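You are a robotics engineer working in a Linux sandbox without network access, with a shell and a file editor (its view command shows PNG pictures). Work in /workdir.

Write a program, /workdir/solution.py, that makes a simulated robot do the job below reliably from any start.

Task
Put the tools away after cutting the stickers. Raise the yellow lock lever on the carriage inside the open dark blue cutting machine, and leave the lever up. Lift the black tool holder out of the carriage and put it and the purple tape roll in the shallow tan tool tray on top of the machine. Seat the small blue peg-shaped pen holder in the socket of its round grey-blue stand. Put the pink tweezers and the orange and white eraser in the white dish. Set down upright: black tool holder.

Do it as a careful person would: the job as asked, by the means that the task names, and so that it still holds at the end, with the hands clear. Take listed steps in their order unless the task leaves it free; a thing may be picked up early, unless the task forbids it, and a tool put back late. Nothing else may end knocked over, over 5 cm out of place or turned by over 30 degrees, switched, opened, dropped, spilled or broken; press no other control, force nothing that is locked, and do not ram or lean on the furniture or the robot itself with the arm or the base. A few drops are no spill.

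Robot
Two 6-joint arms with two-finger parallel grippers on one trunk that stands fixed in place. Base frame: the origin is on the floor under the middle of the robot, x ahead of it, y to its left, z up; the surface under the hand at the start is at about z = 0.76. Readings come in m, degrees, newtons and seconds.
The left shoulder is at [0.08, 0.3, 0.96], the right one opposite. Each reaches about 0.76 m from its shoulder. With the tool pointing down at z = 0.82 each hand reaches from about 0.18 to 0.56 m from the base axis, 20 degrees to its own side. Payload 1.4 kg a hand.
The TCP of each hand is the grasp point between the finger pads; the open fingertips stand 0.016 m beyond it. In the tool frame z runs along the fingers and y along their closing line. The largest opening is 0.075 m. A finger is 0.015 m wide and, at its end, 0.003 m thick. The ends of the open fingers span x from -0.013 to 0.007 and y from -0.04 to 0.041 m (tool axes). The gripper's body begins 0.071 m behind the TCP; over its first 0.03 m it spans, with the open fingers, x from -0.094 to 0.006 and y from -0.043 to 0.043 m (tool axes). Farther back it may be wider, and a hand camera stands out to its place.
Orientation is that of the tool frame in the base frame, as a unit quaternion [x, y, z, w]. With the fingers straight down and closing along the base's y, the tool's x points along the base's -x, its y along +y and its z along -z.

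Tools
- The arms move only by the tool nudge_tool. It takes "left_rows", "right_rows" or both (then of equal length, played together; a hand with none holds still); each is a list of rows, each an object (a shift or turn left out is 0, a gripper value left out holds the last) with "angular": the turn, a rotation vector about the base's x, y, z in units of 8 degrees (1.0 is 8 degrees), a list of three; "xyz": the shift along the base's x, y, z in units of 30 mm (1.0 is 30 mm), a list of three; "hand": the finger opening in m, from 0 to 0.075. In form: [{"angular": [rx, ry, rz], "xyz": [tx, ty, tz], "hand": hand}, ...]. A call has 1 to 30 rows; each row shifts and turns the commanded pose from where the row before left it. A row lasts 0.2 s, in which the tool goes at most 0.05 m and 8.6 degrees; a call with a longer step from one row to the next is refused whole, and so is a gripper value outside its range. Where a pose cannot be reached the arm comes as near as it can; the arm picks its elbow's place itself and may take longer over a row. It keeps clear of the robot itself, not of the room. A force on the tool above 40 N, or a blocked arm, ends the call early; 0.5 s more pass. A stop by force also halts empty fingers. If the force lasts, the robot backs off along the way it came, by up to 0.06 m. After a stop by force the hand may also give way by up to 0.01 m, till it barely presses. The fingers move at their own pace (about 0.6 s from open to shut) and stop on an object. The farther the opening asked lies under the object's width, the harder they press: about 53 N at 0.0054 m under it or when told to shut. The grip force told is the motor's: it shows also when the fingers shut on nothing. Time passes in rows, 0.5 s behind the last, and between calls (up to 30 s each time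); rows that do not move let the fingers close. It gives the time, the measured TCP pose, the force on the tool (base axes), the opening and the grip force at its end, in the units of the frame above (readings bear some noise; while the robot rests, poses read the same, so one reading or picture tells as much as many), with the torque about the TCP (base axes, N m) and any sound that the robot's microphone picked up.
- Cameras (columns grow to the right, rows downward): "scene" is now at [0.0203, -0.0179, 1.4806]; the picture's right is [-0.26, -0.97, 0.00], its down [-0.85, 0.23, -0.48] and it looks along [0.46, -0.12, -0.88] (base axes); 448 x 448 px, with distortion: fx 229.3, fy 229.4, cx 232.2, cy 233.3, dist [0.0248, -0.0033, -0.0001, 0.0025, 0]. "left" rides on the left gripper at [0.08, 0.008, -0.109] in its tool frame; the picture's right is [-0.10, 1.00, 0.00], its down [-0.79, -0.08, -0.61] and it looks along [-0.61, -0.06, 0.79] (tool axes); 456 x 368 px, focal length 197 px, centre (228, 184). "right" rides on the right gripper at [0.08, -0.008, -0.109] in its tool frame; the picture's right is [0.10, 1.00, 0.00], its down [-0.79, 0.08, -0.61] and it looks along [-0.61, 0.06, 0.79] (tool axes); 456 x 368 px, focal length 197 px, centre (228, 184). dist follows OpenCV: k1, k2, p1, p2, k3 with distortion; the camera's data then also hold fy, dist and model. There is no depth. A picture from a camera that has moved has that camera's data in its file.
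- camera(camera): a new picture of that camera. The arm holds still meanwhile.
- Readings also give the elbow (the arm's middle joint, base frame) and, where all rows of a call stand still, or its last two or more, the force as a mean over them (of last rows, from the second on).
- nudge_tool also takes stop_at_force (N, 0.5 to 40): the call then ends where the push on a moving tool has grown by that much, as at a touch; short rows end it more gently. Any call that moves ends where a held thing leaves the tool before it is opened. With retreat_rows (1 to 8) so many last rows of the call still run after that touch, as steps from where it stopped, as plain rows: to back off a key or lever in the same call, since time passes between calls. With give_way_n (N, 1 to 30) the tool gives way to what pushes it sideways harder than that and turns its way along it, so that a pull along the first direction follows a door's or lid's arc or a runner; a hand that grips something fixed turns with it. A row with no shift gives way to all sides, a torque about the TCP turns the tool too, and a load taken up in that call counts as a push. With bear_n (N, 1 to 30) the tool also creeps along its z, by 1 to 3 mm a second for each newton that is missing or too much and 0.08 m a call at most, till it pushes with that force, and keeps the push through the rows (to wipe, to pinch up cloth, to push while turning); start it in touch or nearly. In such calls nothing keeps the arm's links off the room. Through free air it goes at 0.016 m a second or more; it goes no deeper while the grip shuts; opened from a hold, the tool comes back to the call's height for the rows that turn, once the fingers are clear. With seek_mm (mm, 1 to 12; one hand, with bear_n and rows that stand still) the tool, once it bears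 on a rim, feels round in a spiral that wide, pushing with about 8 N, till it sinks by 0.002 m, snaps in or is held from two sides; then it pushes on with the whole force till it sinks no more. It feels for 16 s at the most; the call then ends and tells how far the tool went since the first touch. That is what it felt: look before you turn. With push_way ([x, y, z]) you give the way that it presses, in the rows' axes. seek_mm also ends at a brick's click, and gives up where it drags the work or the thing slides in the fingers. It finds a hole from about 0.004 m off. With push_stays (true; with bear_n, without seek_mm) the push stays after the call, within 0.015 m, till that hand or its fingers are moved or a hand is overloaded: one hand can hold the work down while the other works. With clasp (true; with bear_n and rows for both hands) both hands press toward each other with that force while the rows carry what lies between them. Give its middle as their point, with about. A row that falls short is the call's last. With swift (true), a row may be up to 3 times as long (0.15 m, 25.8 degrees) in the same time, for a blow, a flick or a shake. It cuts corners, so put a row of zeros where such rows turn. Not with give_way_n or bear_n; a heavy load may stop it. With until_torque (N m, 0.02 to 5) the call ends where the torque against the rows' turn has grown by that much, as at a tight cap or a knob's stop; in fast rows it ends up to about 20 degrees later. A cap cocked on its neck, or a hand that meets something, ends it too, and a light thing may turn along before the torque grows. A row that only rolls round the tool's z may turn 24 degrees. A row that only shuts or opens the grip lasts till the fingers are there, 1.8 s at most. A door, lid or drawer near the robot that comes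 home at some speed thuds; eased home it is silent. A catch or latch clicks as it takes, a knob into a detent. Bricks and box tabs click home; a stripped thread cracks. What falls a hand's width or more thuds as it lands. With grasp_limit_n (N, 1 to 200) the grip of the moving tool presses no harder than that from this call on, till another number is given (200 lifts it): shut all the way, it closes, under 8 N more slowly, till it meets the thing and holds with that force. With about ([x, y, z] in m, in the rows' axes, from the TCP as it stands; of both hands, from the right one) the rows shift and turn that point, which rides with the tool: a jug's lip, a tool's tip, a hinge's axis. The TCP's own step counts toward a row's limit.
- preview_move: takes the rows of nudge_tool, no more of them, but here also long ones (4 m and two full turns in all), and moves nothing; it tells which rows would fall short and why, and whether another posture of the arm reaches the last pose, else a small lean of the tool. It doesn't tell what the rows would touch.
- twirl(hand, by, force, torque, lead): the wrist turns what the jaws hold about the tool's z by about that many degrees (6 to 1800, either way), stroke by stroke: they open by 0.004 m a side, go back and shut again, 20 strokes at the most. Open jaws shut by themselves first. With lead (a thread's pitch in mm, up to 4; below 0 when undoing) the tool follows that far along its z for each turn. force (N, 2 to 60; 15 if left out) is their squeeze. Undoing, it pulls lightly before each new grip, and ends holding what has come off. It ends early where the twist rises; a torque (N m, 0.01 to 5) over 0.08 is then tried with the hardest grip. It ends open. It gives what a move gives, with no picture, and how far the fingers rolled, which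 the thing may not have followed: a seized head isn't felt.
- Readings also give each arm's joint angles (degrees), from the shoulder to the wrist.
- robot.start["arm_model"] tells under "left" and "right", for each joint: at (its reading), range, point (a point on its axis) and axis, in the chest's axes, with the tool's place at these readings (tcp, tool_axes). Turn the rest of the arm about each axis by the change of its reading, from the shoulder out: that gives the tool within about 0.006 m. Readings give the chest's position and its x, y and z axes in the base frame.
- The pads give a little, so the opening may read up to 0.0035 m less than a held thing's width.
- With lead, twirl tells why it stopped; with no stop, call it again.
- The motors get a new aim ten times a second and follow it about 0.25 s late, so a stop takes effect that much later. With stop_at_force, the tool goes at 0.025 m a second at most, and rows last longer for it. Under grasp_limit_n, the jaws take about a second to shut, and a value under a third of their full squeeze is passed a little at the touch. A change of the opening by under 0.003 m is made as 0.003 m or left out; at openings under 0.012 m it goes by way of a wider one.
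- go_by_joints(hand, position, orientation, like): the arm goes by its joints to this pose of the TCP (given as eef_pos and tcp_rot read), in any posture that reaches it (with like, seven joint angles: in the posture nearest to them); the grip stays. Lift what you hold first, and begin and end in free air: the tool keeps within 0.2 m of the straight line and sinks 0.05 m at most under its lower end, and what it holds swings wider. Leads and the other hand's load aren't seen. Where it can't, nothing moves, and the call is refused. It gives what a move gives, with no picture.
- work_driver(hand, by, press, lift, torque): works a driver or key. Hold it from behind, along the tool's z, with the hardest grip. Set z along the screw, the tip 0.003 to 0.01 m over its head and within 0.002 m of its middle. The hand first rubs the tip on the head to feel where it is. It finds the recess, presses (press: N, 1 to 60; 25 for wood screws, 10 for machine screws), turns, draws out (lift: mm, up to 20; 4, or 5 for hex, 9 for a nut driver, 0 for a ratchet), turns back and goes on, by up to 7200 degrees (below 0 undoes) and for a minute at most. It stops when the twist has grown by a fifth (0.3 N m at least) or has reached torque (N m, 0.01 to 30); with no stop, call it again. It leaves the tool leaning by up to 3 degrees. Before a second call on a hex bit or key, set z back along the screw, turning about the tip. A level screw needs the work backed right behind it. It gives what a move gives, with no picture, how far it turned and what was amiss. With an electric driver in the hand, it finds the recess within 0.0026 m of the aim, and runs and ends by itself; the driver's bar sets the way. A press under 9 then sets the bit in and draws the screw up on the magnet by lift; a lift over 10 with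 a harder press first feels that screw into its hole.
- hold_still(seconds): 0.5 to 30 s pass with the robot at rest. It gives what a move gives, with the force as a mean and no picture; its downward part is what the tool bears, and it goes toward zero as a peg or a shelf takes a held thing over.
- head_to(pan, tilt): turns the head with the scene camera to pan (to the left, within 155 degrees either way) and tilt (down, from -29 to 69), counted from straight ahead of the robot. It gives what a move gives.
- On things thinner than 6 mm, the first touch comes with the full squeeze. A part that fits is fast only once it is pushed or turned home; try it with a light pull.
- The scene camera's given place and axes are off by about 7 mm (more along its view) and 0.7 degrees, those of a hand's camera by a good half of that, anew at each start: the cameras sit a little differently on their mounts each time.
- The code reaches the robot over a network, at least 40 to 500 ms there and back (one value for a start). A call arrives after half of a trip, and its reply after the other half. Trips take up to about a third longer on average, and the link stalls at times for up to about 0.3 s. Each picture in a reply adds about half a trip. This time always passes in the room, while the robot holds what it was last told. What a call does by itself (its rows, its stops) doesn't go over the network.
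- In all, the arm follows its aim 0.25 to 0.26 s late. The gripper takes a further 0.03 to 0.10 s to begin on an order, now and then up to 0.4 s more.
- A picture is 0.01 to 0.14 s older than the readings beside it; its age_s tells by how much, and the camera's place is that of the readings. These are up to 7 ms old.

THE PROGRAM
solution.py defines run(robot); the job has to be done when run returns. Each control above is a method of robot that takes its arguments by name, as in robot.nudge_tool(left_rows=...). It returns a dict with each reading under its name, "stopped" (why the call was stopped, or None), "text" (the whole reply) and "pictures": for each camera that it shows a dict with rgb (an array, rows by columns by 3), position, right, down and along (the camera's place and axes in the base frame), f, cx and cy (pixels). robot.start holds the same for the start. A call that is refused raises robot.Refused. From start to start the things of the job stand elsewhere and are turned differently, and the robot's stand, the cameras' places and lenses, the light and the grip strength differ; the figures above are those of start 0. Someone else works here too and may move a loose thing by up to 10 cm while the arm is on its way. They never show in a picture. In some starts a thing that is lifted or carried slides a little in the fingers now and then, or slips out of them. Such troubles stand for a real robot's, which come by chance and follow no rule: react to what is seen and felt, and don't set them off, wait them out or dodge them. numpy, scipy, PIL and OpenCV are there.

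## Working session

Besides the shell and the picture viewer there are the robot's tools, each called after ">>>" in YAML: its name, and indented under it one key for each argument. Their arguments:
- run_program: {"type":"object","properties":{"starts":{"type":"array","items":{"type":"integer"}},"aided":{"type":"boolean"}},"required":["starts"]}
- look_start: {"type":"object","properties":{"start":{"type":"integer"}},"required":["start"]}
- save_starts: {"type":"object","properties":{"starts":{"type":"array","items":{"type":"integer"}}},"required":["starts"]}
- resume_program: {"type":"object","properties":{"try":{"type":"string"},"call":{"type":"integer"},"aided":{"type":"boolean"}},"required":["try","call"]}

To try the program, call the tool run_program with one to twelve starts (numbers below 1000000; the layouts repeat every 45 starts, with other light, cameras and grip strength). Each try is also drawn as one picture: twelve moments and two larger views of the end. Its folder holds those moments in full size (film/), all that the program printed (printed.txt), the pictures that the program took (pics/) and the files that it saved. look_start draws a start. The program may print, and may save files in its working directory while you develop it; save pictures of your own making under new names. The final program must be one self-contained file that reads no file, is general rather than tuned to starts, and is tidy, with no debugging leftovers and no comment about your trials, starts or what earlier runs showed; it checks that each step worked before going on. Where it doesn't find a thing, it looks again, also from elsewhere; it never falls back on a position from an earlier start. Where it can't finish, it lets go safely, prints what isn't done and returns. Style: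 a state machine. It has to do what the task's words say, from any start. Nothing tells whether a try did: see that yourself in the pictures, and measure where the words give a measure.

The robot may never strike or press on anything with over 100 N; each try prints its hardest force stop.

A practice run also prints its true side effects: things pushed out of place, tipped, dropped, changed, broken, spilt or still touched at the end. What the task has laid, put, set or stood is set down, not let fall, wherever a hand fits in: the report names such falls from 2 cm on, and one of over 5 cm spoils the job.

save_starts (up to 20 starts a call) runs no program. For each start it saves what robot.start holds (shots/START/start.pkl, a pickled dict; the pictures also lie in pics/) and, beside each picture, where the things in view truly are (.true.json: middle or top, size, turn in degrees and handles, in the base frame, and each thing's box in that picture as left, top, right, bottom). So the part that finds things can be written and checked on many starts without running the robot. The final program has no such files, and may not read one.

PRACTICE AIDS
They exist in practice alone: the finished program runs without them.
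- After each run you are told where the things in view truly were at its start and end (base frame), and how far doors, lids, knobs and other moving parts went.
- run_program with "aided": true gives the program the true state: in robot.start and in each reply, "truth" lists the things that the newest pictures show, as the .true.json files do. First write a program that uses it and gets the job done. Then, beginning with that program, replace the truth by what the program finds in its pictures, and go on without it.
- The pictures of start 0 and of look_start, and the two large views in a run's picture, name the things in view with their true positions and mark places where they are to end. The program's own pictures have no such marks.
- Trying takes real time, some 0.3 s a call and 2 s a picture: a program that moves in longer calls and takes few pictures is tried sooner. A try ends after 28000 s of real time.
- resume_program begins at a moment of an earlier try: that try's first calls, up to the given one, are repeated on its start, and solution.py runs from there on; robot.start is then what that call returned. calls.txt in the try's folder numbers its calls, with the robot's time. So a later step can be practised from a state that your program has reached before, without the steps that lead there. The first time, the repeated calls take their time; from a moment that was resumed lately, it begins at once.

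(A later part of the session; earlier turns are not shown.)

```bash
cd /workdir && cat src/p3*.py src/p4*.py
```

```text
# ---------------------------------------------------------------- the machine and the hand
# All places are in the machine's frame: x into the machine from the axis of the
# carriage's sleeve, y to the left from its middle, z up from the floor.

TABLE = 0.76
TABLE_EDGE = -0.38
COVER_TOP = 0.7955
TRAY_FLOOR = 0.886
SLEEVE = np.array([0.0, 0.010, 0.804])
LEVER_PIVOT = np.array([0.013, -0.0045, 0.0])
LEVER_OPEN = 75
WRIST = np.array([-0.044, 0.0, -0.165])

MACHINE = Edges([
    (-65.6, 225, 795.7, -65.6, -225, 795.7, 0.87, -0.08, 0.19, 0),        # cover, hinge side
    (-202.7, 208, 795, -202.7, -208, 795, 0.79, 0.19, -0.34, 1),          # cover, orange strip
    (-195, 229.1, 795.5, -78, 229.1, 795.5, 0.3, -0.14, 0.21, 0),         # cover, ends
    (-78, -228.8, 795.5, -195, -228.8, 795.5, 0.3, -0.14, 0.21, 0),
    (-181, 173.2, 795.8, -79, 173.2, 795.8, 0.53, 0, -0.03, 1),           # cover, white lines
    (-181, -172.7, 795.8, -79, -172.7, 795.8, 0.53, 0, -0.03, 1),
    (-42.7, 215, 792, -42.7, -215, 792, -0.94, 0.03, -0.04, 0),           # bed
    (28.4, 150, 805.2, 28.4, -150, 805.2, 1.09, -0.02, 0.02, 1),          # feed rod
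    (13.3, 210, 876, 13.3, -210, 876, -0.55, 0.04, -0.13, 0),             # housing, lip
    (22.8, 210, 893.2, 22.8, -20, 893.2, -0.79, 0.04, -0.09, 0),          # housing, top
    (14.1, 230.8, 806, 14.1, 230.8, 872, -0.43, -0.09, 0.14, 0),          # side panels
    (14.1, -229.9, 872, 14.1, -229.9, 806, -0.62, -0.09, 0.17, 0),
    (22, 231.6, 894, 112, 231.6, 894, -0.32, -0.09, 0.18, 0),
    (107.5, 192, 887, 107.5, 8, 887, 0.65, 0.12, -0.17, 0),               # tray, back
    (-29, 182, 801.7, -29, 222, 801.7, 0.6, -0.02, 0.02, 0),              # mat guides
    (-29, -222, 801.7, -29, -182, 801.7, 0.6, -0.02, 0.02, 0),
    (23.3, -45, 905.2, 23.3, -215, 905.2, -0.82, 0.04, -0.07, 0),         # control panel
], blocks=[
    (-13, -12, 800, 13, 24, 853), (17, -16, 818, 36, 35, 866), (17, -228, 879, 34, 228, 891),
    (-29, 233, 760, 120, 266, 891), (-29, -266, 760, 120, -233, 891), (-54, 233, 760, 0, 266, 834),
    (-54, -266, 760, 0, -233, 834), (27, -222, 897, 116, -32, 904), (-201, -228, 772, -67, 228, 794.5),
    (-130, -228, 790, -128, 228, 800.5),                                  # hides edges seen too flat
])

MACHINE_PARTS = [cuboid((-203, -60), (-229, 229), (785, 796)),
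                 np.r_[cuboid((-65, 140), (-266, 266), (760, 840)), cuboid((-40, 140), (-266, 266), [895])],
                 cuboid((22, 125), (-225, -28), (895, 927))]


def finger_edges(opening):
    """The outline of both fingers in the tool frame, as the hand's camera sees it."""
    rows = []
    for start, end, contrast in (((-42.4, 1.7, -25.4), (-10.9, -0.2, 9.6), -1),
                                 ((7.2, 18.1, -40.8), (6.6, 4.5, -5.9), 1),
                                 ((6.8, 4.5, 0.6), (6.9, 1.6, 14.4), 1)):
        start, end = np.array([start, end]) + [0, opening / MM / 2, 0]
        rows.append((*start, *end, contrast, 0, 0, 0))
        rows.append((*end * [1, -1, 1], *start * [1, -1, 1], contrast, 0, 0, 0))
    return Edges(rows)


def hand_parts(opening):
    """The gripper's body and its two fingers as convex parts in the tool frame."""
    sections = (((-10, 7), (0, 2), [16]), ((-22, 7), (0, 5), [-4]),
                ((-52, 7), (0, 20), [-42]), ((-70, 7), (0, 24), [-70]))
    finger = np.concatenate([cuboid(*section) for section in sections]) + [0, opening / 2, 0]
    return [cuboid((-94, 8), (-47, 47), (-85, -62)), finger, finger * [1, -1, 1]]


def top_view(picture, camera, height, xs, ys):
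    """The picture laid on a level plane: its layers, and where they are valid."""
    pixels = picture.pixels(np.stack([*np.meshgrid(xs, ys, indexing="ij"),
                                      np.full((len(xs), len(ys)), height)], -1), camera)
    return sample(cv2.GaussianBlur(picture.layers, (0, 0), 0.7), pixels), picture.shows(pixels, 0)


def tints(layers):
    """Light, and the red and blue tints relative to it."""
    light = layers[..., 0]
    return light, layers[..., 1] / (light + 10), layers[..., 2] / (light + 10)


def find_machine(picture):
    """The robot's base in the machine's frame, found by the blue cover; None if it isn't seen."""
    grid = np.arange(-1.1, 1.1, 0.01)
    candidates = []
    for heading in range(-90, 91, 3):
        base = frame(yawed(-heading))
        layers, valid = top_view(picture, base @ picture.pose, COVER_TOP, grid, grid)
        light, red, blue = tints(layers)
        cover = (valid & (blue > 0.1) & (red < 0.02) & (light > 25)).astype(np.float32)
        merit = cv2.blur(cover, (45, 13)) * 2.5 - cv2.blur(cover, (51, 19)) * 2.5 * 0.9
        row, column = np.unravel_index(merit.argmax(), merit.shape)
        candidates.append((merit.max(), heading, moved(base, [-0.134 - grid[row], -grid[column], 0])))
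    middle = np.array([-0.08, 0.0, 0.82])
    for _, _, base in sorted(candidates, reverse=True)[:4]:
        match = search(MACHINE, picture, base @ picture.pose, doubt_of((1, 1, 2.5), 12), middle)
        if match.score > 0.5 and match.count > 60:
            base = match.camera @ inverse(picture.pose)
            level = yawed(heading_of(base))
            return frame(level, (middle - level @ apply(inverse(base), middle)) * [1, 1, 0])
    return None


# ---------------------------------------------------------------- the arms

class Setback(Exception):
    """A step did not go as planned."""


class Arm:
    """One arm, steered by where its hand truly is in the machine's frame.

    The joint readings are off by some degrees. A Kalman filter learns those errors
    from the hand camera's views of the machine: six joint offsets, a twist of the
    hand, a shift of the shoulder, and six joint plays that fade as the arm moves on.
    """

    JOINTS = [0, 1, 3, 4, 5, 6]
    FRICTION = np.array([0.22, 0.8, 0.5, 0.45, 0.28, 0.3]) * DEG
    LASTING = np.r_[np.array([0.8, 0.4, 0.4, 2.2, 1.6, 2.6, 0.25, 0.25, 0.25]) * DEG,
                    np.array([0.7, 0.7, 0.7, 12, 12, 3]) * MM]
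    PLAY = np.array([0.16, 0.1, 0.15, 0.15, 0.2, 0.15]) * DEG
    STRAIGHTEST_ELBOW = 21 * DEG
    # The readings trail an elbow that is nearly straight, so at these angles it bends so little in a row.
    ELBOW_PACE = np.array([(24, 30, 36, 44), (0.25, 0.5, 1.5, 9)]) * DEG

    def __init__(self, robot, side):
        self.robot, self.side = robot, side
        self.sign = 1 if side == "left" else -1
        model = robot.start["arm_model"][side]
        self.chest = frame(np.array(robot.start["chest axes"]).T, robot.start["chest position"])
        self.zero = np.radians(model["at"])[self.JOINTS]
        self.limits = np.radians(model["range"])[self.JOINTS].T
        self.limits[0, 2] = max(self.limits[0, 2], self.STRAIGHTEST_ELBOW)
        self.axes = unit(model["axis"])[self.JOINTS]
        self.hubs = np.array(model["point"])[self.JOINTS]
        self.tool = frame(Rotation.from_matrix(np.array(model["tool_axes"]).T).as_matrix(), model["tcp"])
        self.base = np.eye(4)
        self.errors = np.zeros(21)
        self.doubt = np.diag(np.r_[self.LASTING, self.PLAY] ** 2)
        self.lag = np.array([-self.FRICTION, self.FRICTION])
        self.take_readings(robot.start)
        self.command = self.seen_at = self.angles
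        self.mount = inverse(self.read_pose) @ Picture(robot.start["pictures"][side], 1).pose
        self.cast = np.ones(3)
        self.load = None
        self.oriented, self.clicks = False, 0

    # kinematics

    def chain(self, angles, base):
        """The tool's pose by the readings, its twist for each joint, and the joints' places."""
        pose, axes, hubs = frame(origin=np.zeros(angles.shape[:-1] + (3,))) @ base @ self.chest, [], []
        rotations = turn(self.axes * (angles - self.zero)[..., None])
        links = frame(rotations, self.hubs - times(rotations, self.hubs))
        for joint in range(6):
            axes.append(times(pose[..., :3, :3], self.axes[joint]))
            hubs.append(apply(pose, self.hubs[joint]))
            pose = pose @ links[..., joint, :, :]
        pose, axes, hubs = pose @ self.tool, np.stack(axes, -2), np.stack(hubs, -2)
        swing = np.cross(axes, pose[..., None, :3, 3] - hubs)
        return pose, np.swapaxes(np.concatenate([axes, swing], -1), -1, -2), hubs

    def as_read(self, angles):
        return self.chain(angles, np.eye(4))[:2]

    def as_true(self, angles):
        """The tool's estimated true pose, its twist for each joint, and for each error."""
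        pose, jacobian, hubs = self.chain(angles, self.base)
        effect = np.zeros(angles.shape[:-1] + (6, 21))
        effect[..., :6] = jacobian
        effect[..., :3, 6:9] = effect[..., 3:, 9:12] = pose[..., :3, :3]
        effect[..., 3:, 12:15] = np.eye(3)
        effect[..., 15:] = jacobian * self.fading(angles)[..., None, None]
        overhang = apply(pose, [-0.03, 0, -0.125])[..., None, :] - hubs[..., 3:5, :]
        sag = 0.12 * np.einsum("...ij,...ji->...j", jacobian[..., :3, 3:5], np.cross(UP, overhang))
        return twisted(pose, effect @ self.errors + times(jacobian[..., 3:5], sag)), jacobian, effect

    def fading(self, angles):
        return np.exp(-np.linalg.norm(angles - self.seen_at, axis=-1) / (25 * DEG))

    def solve(self, poses, start=None, model=None, margin=2 * DEG, lever=0.2, elbow=0):
        """Joint angles for poses, and whether they reach them. The lever weighs turns against shifts."""
        angles = np.broadcast_to(self.angles if start is None else start, poses.shape[:-2] + (6,))
        low, high = self.limits + [[margin], [-margin]]
        low[2] = max(low[2], elbow)
        weight = np.array([lever, lever, lever, 1, 1, 1])
        for _ in range(25):
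            pose, jacobian = (model or self.as_true)(angles)[:2]
            miss, jacobian = twist_between(pose, poses) * weight, jacobian * weight[:, None]
            if abs(miss).max() < 1e-5:
                break
            pull = times(np.swapaxes(jacobian, -1, -2), miss)
            free = np.where(pull > 0, angles < high, angles > low)
            jacobian = jacobian * free[..., None, :]
            normal = np.swapaxes(jacobian, -1, -2) @ jacobian
            damping = 2e-5 + 0.2 * np.linalg.norm(miss, axis=-1)[..., None, None] ** 2
            step = np.linalg.solve(normal + damping * np.eye(6), (pull * free)[..., None])[..., 0]
            angles = np.clip(angles + step / np.maximum(1, abs(step).max(-1, keepdims=True) / 0.4), low, high)
        return angles, np.linalg.norm(miss, axis=-1) < 0.5 * MM

    def reach(self, poses, start=None, slack=1):
        """Joint angles for poses; where one is just out of reach, the tool's lean gives way."""
        angles, reached = self.solve(poses, start)
        if not reached.all():
            angles = self.solve(poses, angles, lever=0.03)[0]
            miss = twist_between(self.as_true(angles)[0], poses)
            trace("  stretch", abs(miss.reshape(-1, 6)).max(0) * ([1 / DEG] * 3 + [1e3] * 3))  # dev
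            if abs(miss[..., :3]).max() > slack * 12 * DEG or abs(miss[..., 3:]).max() > slack * 4 * MM:
                raise Setback(f"the {self.side} arm can't reach there")
        return angles

    def facing(self, poses):
        """An easy posture turned toward each pose, to start solving from."""
        x, y, _ = np.moveaxis(apply(inverse(self.base @ self.chest) @ poses, WRIST) - self.hubs[0], -1, 0)
        return self.zero + np.multiply.outer(np.arctan2(y, x) * self.axes[0, 2] - self.zero[0], np.eye(6)[0])

    def strain(self, angles):
        """A cost that grows near the joints' limits and near a stretched or singular posture."""
        margins = np.minimum(angles - self.limits[0], self.limits[1] - angles)
        jacobian = self.as_read(angles)[1] * np.array([0.2, 0.2, 0.2, 1, 1, 1])[:, None]
        weakest = np.linalg.svd(jacobian, compute_uv=False)[..., -1]
        return 5 * np.exp(-margins / (6 * DEG)).sum(-1) + (0.04 / (weakest + 1e-3)) ** 2

    @property
    def shoulder(self):
        return apply(self.base @ self.chest, self.hubs[0] + (self.hubs[1] - self.hubs[0]) * UP)

    @property
    def pose(self):
        return self.as_true(self.angles)[0]

    def take_readings(self, reply):
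        side = self.side
        rotation = Rotation.from_quat(reply[side + "_tcp_rot"]).as_matrix()
        self.read_pose = frame(rotation, reply[side + "_eef_pos"])
        read = np.radians(reply[side + "_joint angles"])[self.JOINTS]
        self.angles = self.solve(self.read_pose, read, self.as_read, -20 * DEG)[0]
        self.opening = reply[side + "_gripper_width"]

    # seeing

    def picture(self):
        picture = Picture(self.robot.camera(camera=self.side)["pictures"][self.side], self.cast)
        picture.blind = picture.covered(hand_parts(self.opening), self.mount, 3)
        return picture

    def calibrate_camera(self):
        """Finds the camera's place on the hand from the open fingers against a light background."""
        shot = self.robot.camera(camera=self.side)["pictures"][self.side]
        self.cast = colour_cast(shot["rgb"])
        match = search(finger_edges(self.opening), Picture(shot, self.cast), self.mount,
                       doubt_of(0.3, 4), self.mount[:3, 3])
        if match.score > 0.8:
            self.mount = match.camera
        return match.score > 0.8

    def take_bearings(self, picture):
        """Corrects the hand's pose by the machine's edges in the picture; tells if they were found."""
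        keep = np.r_[np.ones(15), np.full(6, self.fading(self.angles))]
        self.errors, self.seen_at = self.errors * keep, self.angles
        self.doubt = self.doubt * np.outer(keep, keep) + np.diag(
            np.r_[0.03 * self.LASTING, self.PLAY * np.sqrt(1.1 - keep[15:] ** 2)] ** 2)
        pose, _, effect = self.as_true(self.angles)
        doubt = effect @ self.doubt @ effect.T
        match = Match(MACHINE, picture, pose @ self.mount, doubt, pose[:3, 3])
        if match.score < 0.8 or np.trace(doubt[:3, :3]) > DEG ** 2:
            match = search(MACHINE, picture, pose @ self.mount, doubt * 1.5, pose[:3, 3])
        self.last_match = match  # dev
        if match.score < 0.6 or match.count * match.score ** 2 < 25:
            return False
        gain = self.doubt @ effect.T @ np.linalg.inv(doubt)
        left = np.linalg.inv(np.linalg.inv(doubt) + match.information)
        self.errors = self.errors + gain @ match.twist
        self.doubt = self.doubt - gain @ (doubt - left) @ gain.T
        return True

    def look(self):
        """A picture with the camera's true pose in the machine's frame."""
        picture = self.picture()
        if self.load:
            picture.blind |= picture.covered(self.load.kind.parts, inverse(self.load.pose) @ self.mount, 4)
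        before = self.pose  # dev
        picture.sure = self.take_bearings(picture)
        trace("  look", self.side, picture.sure, "%.2f" % self.last_match.score, self.last_match.count, fmt(before, self.pose))  # dev
        self.oriented |= picture.sure
        picture.pose = self.pose @ self.mount
        note_look(self, picture)  # dev
        return picture

    # moving

    def nudge(self, rows, **options):
        reply = self.robot.nudge_tool(**{self.side + "_rows": rows}, **options)
        self.take_readings(reply)
        self.clicks += "click" in (reply.get("heard") or "")
        note_move(self)  # dev
        if reply["stopped"]:
            self.command = self.angles
            raise Setback(f"the {self.side} arm was stopped: {reply['stopped']}")
        return reply

    def follow(self, path, learn=True):
        """Goes through joint angles, one a row, leading each joint by what its friction takes."""
        lead, anchor, commands = self.command - self.angles, self.angles, [self.command]
        resting, driven = 0.8 * self.lag + 0.2 * self.lag.mean(0), np.zeros((2, 6), bool)
        for angles in path:
            ways = np.array([anchor - angles, angles - anchor]) > 0.08 * DEG
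            moving = ways.any(0)
            lead = np.where(moving, (self.lag * ways).sum(0), np.clip(lead, *resting))
            anchor, driven = np.where(moving, angles, anchor), np.where(moving, ways, driven)
            commands.append(anchor + lead)
        self.play(np.array(commands), np.r_[self.angles[2], path[:, 2]])
        behind = anchor - self.angles
        if learn and abs(behind).max() > 4.5 * DEG:
            trace("  resync", np.degrees(behind))  # dev
            self.command = self.angles + lead
        elif learn:
            self.lag += (0.2 * driven.any(0) + 0.25 * driven) * np.clip(behind, -self.FRICTION / 2, self.FRICTION / 2)

    def play(self, commands, elbows):
        """Sends commanded joint angles as rows, split up where a step would be too long or too quick."""
        poses = self.as_read(commands)[0]
        steps = twist_between(poses[:-1], poses[1:])
        sizes = np.c_[np.linalg.norm(steps.reshape(-1, 2, 3), axis=2) / [8.3 * DEG, 0.048],
                      abs(np.diff(elbows)) / np.interp(np.minimum(elbows[1:], elbows[:-1]), *self.ELBOW_PACE)]
        rows = [as_row(step / parts) for step, parts in zip(steps, 1 + sizes.max(1).astype(int)) for _ in range(parts)]
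        rows += [{}] * (6 if elbows[-3:].min() < 33 * DEG else 0)
        for first in range(0, len(rows), 30):
            self.nudge(rows[first:first + 30])
        self.command = commands[-1]

    def glide(self, *poses, speed=0.08, learn=True, slack=1):
        """Goes along straight lines through poses, easing in and out."""
        corners = np.array([self.pose, *poses])
        steps = twist_between(corners[:-1], corners[1:])
        lengths = np.maximum(np.linalg.norm(steps[:, 3:], axis=1), 0.2 * np.linalg.norm(steps[:, :3], axis=1))
        run = np.r_[0, np.cumsum(lengths + 1e-9)]
        place = np.interp(eased(run[-1] / speed) * run[-1], run, np.arange(len(run)))
        leg = np.minimum(place.astype(int), len(steps) - 1)
        self.follow(self.reach(twisted(corners[leg], steps[leg] * (place - leg)[:, None]), slack=slack), learn)

    def retreat(self, pose, speed):
        """Goes toward a pose in free air as straight as the joints allow."""
        self.glide(pose, speed=speed, learn=False, slack=5)

    def settle(self, pose, tolerance=1 * MM):
        """Corrects the last millimetres in free air; tells if the hand has at least come close."""
        for slack in (1, 1, 1, 2, 2, 2):
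            if np.linalg.norm(pose[:3, 3] - self.pose[:3, 3]) > slack * tolerance:
                self.glide(pose, speed=0.02)
        return np.linalg.norm(pose[:3, 3] - self.pose[:3, 3]) < 8 * MM

    def sink(self, pose, tolerance):
        """Goes down slowly to the pose; tells if nothing kept the hand above it."""
        self.glide(pose, speed=0.012, learn=False)
        trace("  sink", fmt(pose, self.pose))  # dev
        return self.pose[2, 3] - pose[2, 3] < tolerance

    def touch_down(self, pose, beyond):
        """Sinks to the pose, and at most that much farther, until something bears the hand."""
        for depth in np.arange(2 * MM, beyond + MM, 3 * MM):
            if not self.sink(moved(pose, -depth * UP), 3.5 * MM):
                break

    def swing(self, *postures):
        """Goes through joint angles at an even pace."""
        corners = np.array([self.angles, *postures])
        pace = np.array([3.0, 3.0, 2.5, 1.6, 1.6, 1.6])
        run = np.r_[0, np.cumsum((abs(np.diff(corners, axis=0)) * pace).max(1) + 1e-9)]
        times_of = eased(run[-1] * 1.2) * run[-1]
        self.follow(np.array([np.interp(times_of, run, column) for column in corners.T]).T)

    def relax(self):
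        """Takes all lead out of the command, so that the hand stays put when contact changes."""
        self.play(np.linspace(self.command, self.angles, 3), np.full(3, self.angles[2]))

    def holds(self):
        return self.load is not None and self.load.grip.fits(self.opening)

    def fingers(self, opening, force=200):
        self.nudge([{"hand": float(opening)}, {}], grasp_limit_n=force)


def as_row(twist):
    return {"angular": (twist[:3] / (8 * DEG)).tolist(), "xyz": (twist[3:] / 0.03).tolist()}


def eased(seconds):
    """The share of a move that is done after each row."""
    count = int(np.ceil(seconds * 1.3 / 0.2)) + 1
    speed = np.minimum(1, np.minimum(np.arange(count) + 1, (count - np.arange(count)) * 0.6) / max(1, count / 4))
    return np.cumsum(speed) / speed.sum()
```

```bash
cd /workdir && cat src/p5*.py
```

```text
# ---------------------------------------------------------------- the loose things

class Colour:
    """A range of hue (degrees from red toward blue), of saturation and of light.

    A faint colour is one that the machine has too, so it only counts beside the machine.
    """

    def __init__(self, hue=(-180, 180), saturation=(0, 9), light=(15, 999), faint=False):
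        self.ranges, self.faint = np.array([hue, saturation, light], float), faint

    def mask(self, picture):
        light, red, blue = tints(cv2.GaussianBlur(picture.layers, (0, 0), 0.8))
        values = np.dstack([np.arctan2(blue, red) / DEG, np.hypot(red, blue), light])
        mask = ((values >= self.ranges[:, 0]) & (values <= self.ranges[:, 1])).all(2) & ~picture.blind
        return mask & ~picture.covered(MACHINE_PARTS, picture.pose, 1) if self.faint else mask


class Kind:
    """How a thing looks and can rest. Its frame has z up and the origin under its middle.

    Its parts have one of the colours; its trim, if any, is a second colour with parts of its own.
    The contrasts are those of the parts, and maybe of the trim, to what lies behind. A rest is a
    tilt about y (degrees), the origin's height (mm) and whether the heading shows. Least is the
    fit that a sighting needs where the thing isn't known to be.
    """

    def __init__(self, name, colours, parts, contrasts, trim=None, rests=((0, 0, False),), least=0.65):
        self.name, self.colours, self.contrasts, self.trim = name, colours, contrasts, trim
        self.rests, self.least = rests, least
        self.coloured = np.concatenate(parts)
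        self.parts = parts + (trim[1] if trim else [])
        self.points = np.concatenate(self.parts)
        self.middle = (self.points.min(0) + self.points.max(0)) / 2
        self.radius = np.linalg.norm(self.points - self.middle, axis=1).max()

    def match(self, pose, picture, camera, doubt):
        """The pose refined until the thing's outline lies on the picture's, and the share of it found."""
        middle = apply(pose, self.middle)
        outline = Outline([apply(pose, part) for part in self.parts[:len(self.contrasts)]], self.contrasts)
        match = search(outline, picture, camera, doubt, middle)
        return camera @ inverse(match.camera) @ pose, match.score * (match.count >= 14)


class DullKind(Kind):
    """A dark grey thing. Its edges are too weak to follow, so it is matched by its area."""

    def match(self, pose, picture, camera, doubt):
        light, red, blue = tints(cv2.GaussianBlur(picture.layers, (0, 0), 0.8))
        dull = np.clip(1.5 - np.hypot(red, blue) / 0.14, 0, 1)
        own = light[picture.covered(self.parts, inverse(pose) @ camera)]
        if pose[2, 3] > COVER_TOP + 0.03:
            dull *= np.clip((130 - light) / 40, 0, 1)
        elif len(own):
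            dull *= np.clip(4 * (light + 5) / (np.median(own) + 5) - 1.6, 0, 1)

        def fit(trial):
            body, halo = (picture.covered(self.parts, inverse(trial) @ camera, margin) & ~picture.blind
                          for margin in (0, 3))
            shown = picture.shows(picture.pixels(apply(trial, self.points), camera)).mean()
            return dull[body].mean() - dull[halo & ~body].mean() if body.sum() > 20 and shown > 0.6 else 0

        variances, directions = np.linalg.eigh(doubt[3:, 3:])
        axes = np.r_[np.sqrt(doubt[2:3]), np.c_[np.zeros((2, 3)), (directions * np.sqrt(variances)).T[1:]]]
        for size in (1, 1, 0.5, 0.5, 0.25, 0.12):
            steps = np.array(list(product((0, -size, size), repeat=3))) @ axes
            pose = max(twisted(pose, steps[:27 if axes[0, 2] > DEG else 9], apply(pose, self.middle)), key=fit)
        return pose, 0.3 + fit(pose)


PEG_TOP = [lathe((13.5, 29.5), (13.5, 32)), lathe((8.7, 32), (8.7, 48.7), (7.6, 50))]
PEG_BARREL = [lathe((8.5, 29.5), (8.5, 13.5), (6, 9), (4.5, 0))]
PEG_RESTS = ((0, 0, False), (75, 5.4, True), (104, 20.8, True))

HOLDER = DullKind("black tool holder", [Colour(saturation=(0, 0.1), light=(5, most)) for most in (42, 60, 85)],
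                  PEG_TOP + [lathe((8, 29.5), (8, 6.5), (5.2, 0))], [], None, PEG_RESTS)
PEN = Kind("pen holder",
           [Colour((85, 112), (0.3, 9)), Colour((65, 104), (0.13, 9), faint=True),
            Colour((60, 125), (0.1, 9), faint=True)],
           PEG_TOP, [(0, 0, 0.35)] * 2, (Colour(saturation=(0, 0.11), light=(30, 999)), PEG_BARREL),
           PEG_RESTS, 0.55)
TAPE = Kind("tape roll", [Colour((55, 90), (0.12, 0.5), (30, 999))], [lathe((23.2, 0), (23.2, 15))], [(0, 0, 0.25)])
STAND = Kind("stand", [Colour((138, 180), (0.08, 0.35), (22, 999))],
             [lathe((30, 0), (30, 3), (14, 10)), lathe((13.5, 10), (13.5, 30))], [(0, -0.15, 0.15)] * 2)
DISH = Kind("dish", [Colour(saturation=(0, 0.08), light=(least, 999)) for least in (85, 120, 160)],
            [lathe((60.6, 38), (59.6, 41))], [(0.6, 0, 0)],
            (Colour(saturation=(0, 0.2), light=(25, 999)), [lathe((30, 0), (50, 18), (60.6, 38))]))
TWEEZERS = Kind("tweezers", [Colour((3, 42), (0.16, 9), (30, 999))],
                [np.r_[cuboid([-63], (-4.3, 4.3), (0, 2)), cuboid([20], (-5.1, 5.1), (0, 5))],
                 np.r_[cuboid([20], (-3.5, 3.5), (0, 5)), cuboid([51], (-1.5, 1.5), (0, 6))]],
                [(0, 0.25, 0.22)] * 2,
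                (Colour(saturation=(0, 0.15), light=(50, 999)), [cuboid((53, 63), (0, 4), (0, 6))]),
                ((0, 0, True),), 0.5)
ERASER = Kind("eraser", [Colour((-62, -20), (0.48, 9), (28, 999)), Colour((-48, -20), (0.36, 9), (75, 999))],
              [cuboid((-29, 8), (-11.1, 11.1), (0, 12))], [(0, 0.23, -0.16), (0.3, -0.05, 0)],
              (Colour(saturation=(0, 0.15), light=(60, 999)), [cuboid((-31, 31), (-10.3, 10.3), (0.8, 11.2))]),
              ((0, 0, True),), 0.5)

# Level surfaces from the highest down: height, then the ranges of x and y.
SURFACES = ((TRAY_FLOOR, (0.035, 0.112), (-0.01, 0.21)), (0.894, (0.013, 0.14), (-0.265, 0.265)),
            (COVER_TOP, (-0.203, -0.06), (-0.229, 0.229)), (0.792, (-0.06, 0.14), (-0.23, 0.23)),
            (TABLE, (TABLE_EDGE - 0.03, 0.15), (-0.65, 0.65)))


class Sighting:
    """A thing's pose in the machine's frame, the height that it rests on, and how well it fitted.

    An exact sighting is one whose outline has been found in a close picture.
    """

    def __init__(self, kind, pose, floor, score, exact=False):
        self.kind, self.pose, self.floor, self.score, self.exact = kind, pose, floor, score, exact
        self.middle = apply(pose, kind.middle)
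        self.upright = pose[2, 2] > 0.9
        self.in_sleeve = floor == SLEEVE[2]

    def refined(self, picture):
        """This sighting made exact by the picture; None if too little of the outline shows."""
        if np.linalg.norm(self.middle - picture.pose[:3, 3]) > 0.38:
            return None
        kind = self.kind
        resting = moved(self.pose, (self.floor - apply(self.pose, kind.points)[:, 2].min()) * UP)
        has_heading = kind.rests[0][2] or not self.upright
        low = picture.grazes(self.middle, 26 if self.exact else 15)
        doubt = doubt_of((0, 0, 3 * has_heading), (0.7, 6, 2.4) if low else (6, 6, 1 if picture.sure else 5))
        along = yawed(np.arctan2(*(self.middle - picture.pose[:3, 3])[1::-1]) / DEG)
        doubt[3:, 3:] = along @ doubt[3:, 3:] @ along.T
        pose, share = kind.match(resting, picture, picture.pose, doubt)
        return Sighting(kind, pose, self.floor, share, True) if share > 0.7 else None

    def differs(self, other, tolerance):
        turned = np.linalg.norm(twist_between(other.pose, self.pose)[:3])
        return apart(self.middle, other.middle) > tolerance or turned > 12 * DEG


def centroid(mask):
    return np.argwhere(mask).mean(0)[::-1]


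def fit_blob(kind, picture, blob, trim, window, surfaces):
    """The resting pose in which the thing covers the blob best."""
    corner = np.array([window[1].start, window[0].start])
    seen, open_view = centroid(blob) + corner, ~picture.blind[window]

    def attempt(rest, heading):
        rotation = yawed(heading) @ turn([0, rest[0] * DEG, 0])
        middle = rotation @ kind.coloured.mean(0) + UP * rest[1] * MM
        for floor, xs, ys in surfaces:
            x, y, height = picture.hits(seen, floor + middle[2])
            if xs[0] < x < xs[1] and ys[0] < y < ys[1]:
                break
        else:
            return Sighting(kind, frame(), TABLE, 0.0), heading
        pose = frame(rotation, [x - middle[0], y - middle[1], floor + rest[1] * MM])
        for _ in range(3):
            camera = inverse(pose) @ picture.pose
            drawn = picture.covered([kind.coloured], camera, window=window) & open_view
            if drawn.any():
                shift = picture.hits(seen, height) - picture.hits(centroid(drawn) + corner, height)
                pose = moved(pose, np.clip(shift, -0.03, 0.03))
        score = (drawn & blob).sum() / (drawn | blob).sum()
        if kind.trim:
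            expected = picture.covered(kind.trim[1], camera, window=window) & open_view & ~drawn
            score *= 1 - 0.4 * (expected & ~trim).sum() / (expected.sum() + 0.2 * blob.sum())
        score *= 0.5 + 0.5 * picture.shows(picture.pixels(kind.points, camera), 0).mean()
        return Sighting(kind, pose, floor, score), heading

    def best(rest, headings):
        return max((attempt(rest, heading) for heading in headings), key=lambda result: result[0].score)

    rough = []
    for rest in kind.rests:
        sighting, heading = best(rest, range(0, 360 if rest[2] else 1, 12))
        if rest[2] and sighting.score > 0.25:
            rough += [best(rest, heading + end + np.arange(-9, 9.1, 1.5))[0] for end in (0, 180)]
        else:
            rough.append(sighting)
    sighting = max(rough, key=lambda one: one.score + 0.05 * one.upright)
    exact = max(filter(None, (one.refined(picture) for one in rough if one.score > max(0.35, 0.6 * sighting.score))),
                key=lambda one: one.score, default=None)
    if exact:
        exact.score = (exact.score + sighting.score) / 2
    return exact or sighting


def sightings(kind, picture, surfaces=SURFACES):
    """All places where the picture seems to show the thing, the best first."""
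    trim = (kind.trim[0] if kind.trim else Colour()).mask(picture)
    size = np.linalg.norm(np.ptp(kind.coloured, axis=0))
    found = []
    for colour in kind.colours:
        if any(sighting.score > 0.75 for sighting in found):
            break
        mask = cv2.morphologyEx(colour.mask(picture).astype(np.uint8), cv2.MORPH_CLOSE, np.ones((3, 3)))
        for contour in cv2.findContours(mask, cv2.RETR_LIST, cv2.CHAIN_APPROX_SIMPLE)[0]:
            middle, radius = cv2.minEnclosingCircle(contour)
            depth = apply(inverse(picture.pose), picture.hits(np.array(middle), TABLE + 0.02))[2]
            share = 2 * (radius + 0.5) * min(depth, 1.2) / picture.focal[0] / size
            if radius < 1.2 or not 0.25 < share < 8 or cv2.contourArea(contour, True) > 0:
                continue
            (x, y), reach = np.round(middle).astype(int), int(3 * radius + 6)
            window = np.s_[max(y - reach, 0):y + reach, max(x - reach, 0):x + reach]
            blob = cv2.fillConvexPoly(np.zeros_like(mask), cv2.convexHull(contour), 1)[window] > 0
            blob &= ~picture.blind[window]
            if (mask[window] & blob).sum() > 0.4 * blob.sum():
                found.append(fit_blob(kind, picture, blob, trim[window], window, surfaces))
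    distinct = []
    for sighting in sorted(found, key=lambda sighting: -sighting.score):
        if sighting.score > 0.3 and all(np.linalg.norm(sighting.middle - s.middle) > 0.03 for s in distinct):
            distinct.append(sighting)
    return distinct


def level(height):
    """One endless level surface."""
    return ((height, (-9, 9), (-9, 9)),)


LEVER_COLOUR = Colour((-85, -52), (0.25, 9), (25, 999))
LEVER_PARTS = [cuboid((-13.7, -2), (-6.9, -2.1), (840, 848.7)), cuboid((-14.5, 0), (-8.3, -0.7), (835.7, 840.7))]
CARRIAGE = Outline([cuboid((17, 22), (-14, 33), (817.5, 865.5))], [(0.7, 0, 0)])


def lever_angle(picture, shift):
    """How far the lock lever stands open (degrees), given the carriage's shift along y; None if unseen."""
    parts = LEVER_PARTS + [cuboid((0, 13), (-8.3, -0.7), (835.7, 840.7))]
    camera = moved(picture.pose, [0, -shift, 0])
    near = picture.covered([cuboid((-16, 18), (-36, 2), (832, 852))], camera, 2)
    yellow = LEVER_COLOUR.mask(picture) & near
    fits = []
    for angle in range(0, LEVER_OPEN + 1, 5):
        swing = twisted(frame(), np.r_[UP * angle * DEG, 0, 0, 0], LEVER_PIVOT)
        drawn = picture.covered([apply(swing, part) for part in parts], camera) & ~picture.blind
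        fits.append(((drawn & yellow).sum() / max((drawn | yellow).sum(), 1), angle))
    return max(fits)[1] if max(fits)[0] > 0.3 else None


def lever_place(picture):
    """The middle of the biggest yellow patch along the carriage's rail; None if there is none."""
    rail = picture.covered([cuboid((-16, 18), (-190, 190), (832, 852))], picture.pose)
    count, labels = cv2.connectedComponents((LEVER_COLOUR.mask(picture) & rail).astype(np.uint8))
    patch = max((labels == label for label in range(1, count)), key=np.sum, default=None)
    return None if patch is None or patch.sum() < 12 else picture.hits(centroid(patch), 0.843)


def lever_stroke(first, last):
    """The fingertip's way round the pivot between two angles (degrees), at the height of the lever's tab."""
    angles = np.linspace(first, last, 9)
    radii = np.interp(angles, (-22, 0, 20), (25.3, 23.3, 22.8)) * MM
    return LEVER_PIVOT + 0.8447 * UP - yawed(angles)[:, :, 0] * radii[:, None]


def in_tray(place):
    return (abs(place[:2] - [0.074, 0.1]) < [0.025, 0.095]).all()


def stands_in_tray(picture, place):
    """Whether the holder shows about there in the tray, and upright rather than toppled."""
    rotations = np.eye(3), *yawed(np.arange(0, 360, 45)) @ turn([0, 73 * DEG, 0])
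    upright, *toppled = (HOLDER.match(frame(rotation, [*place[:2], TRAY_FLOOR]), picture, picture.pose,
                                      doubt_of(0, 4))[1] for rotation in rotations)
    trace("  holder fit %.2f %.2f" % (upright, max(toppled)))  # dev
    return upright > max(0.65, *toppled)


def seen_in_dish(kind, picture, dish):
    """Whether the thing's colour, even if paled by the white round it, shows inside the dish's rim."""
    inside = picture.covered([apply(dish.pose, lathe((55, 40)))], picture.pose)
    hue, saturation, light = kind.colours[0].ranges
    colour = Colour(hue + [-8, 8], saturation * [0.55, 1], light).mask(picture)
    resting = moved(dish.pose, 0.015 * UP)
    area = np.mean([picture.covered([apply(resting @ frame(yawed(heading)), kind.coloured)], picture.pose).sum()
                    for heading in (0, 45, 90, 135)])
    return (colour & inside).sum() > (0.07 if kind is TWEEZERS else 0.2) * area
```

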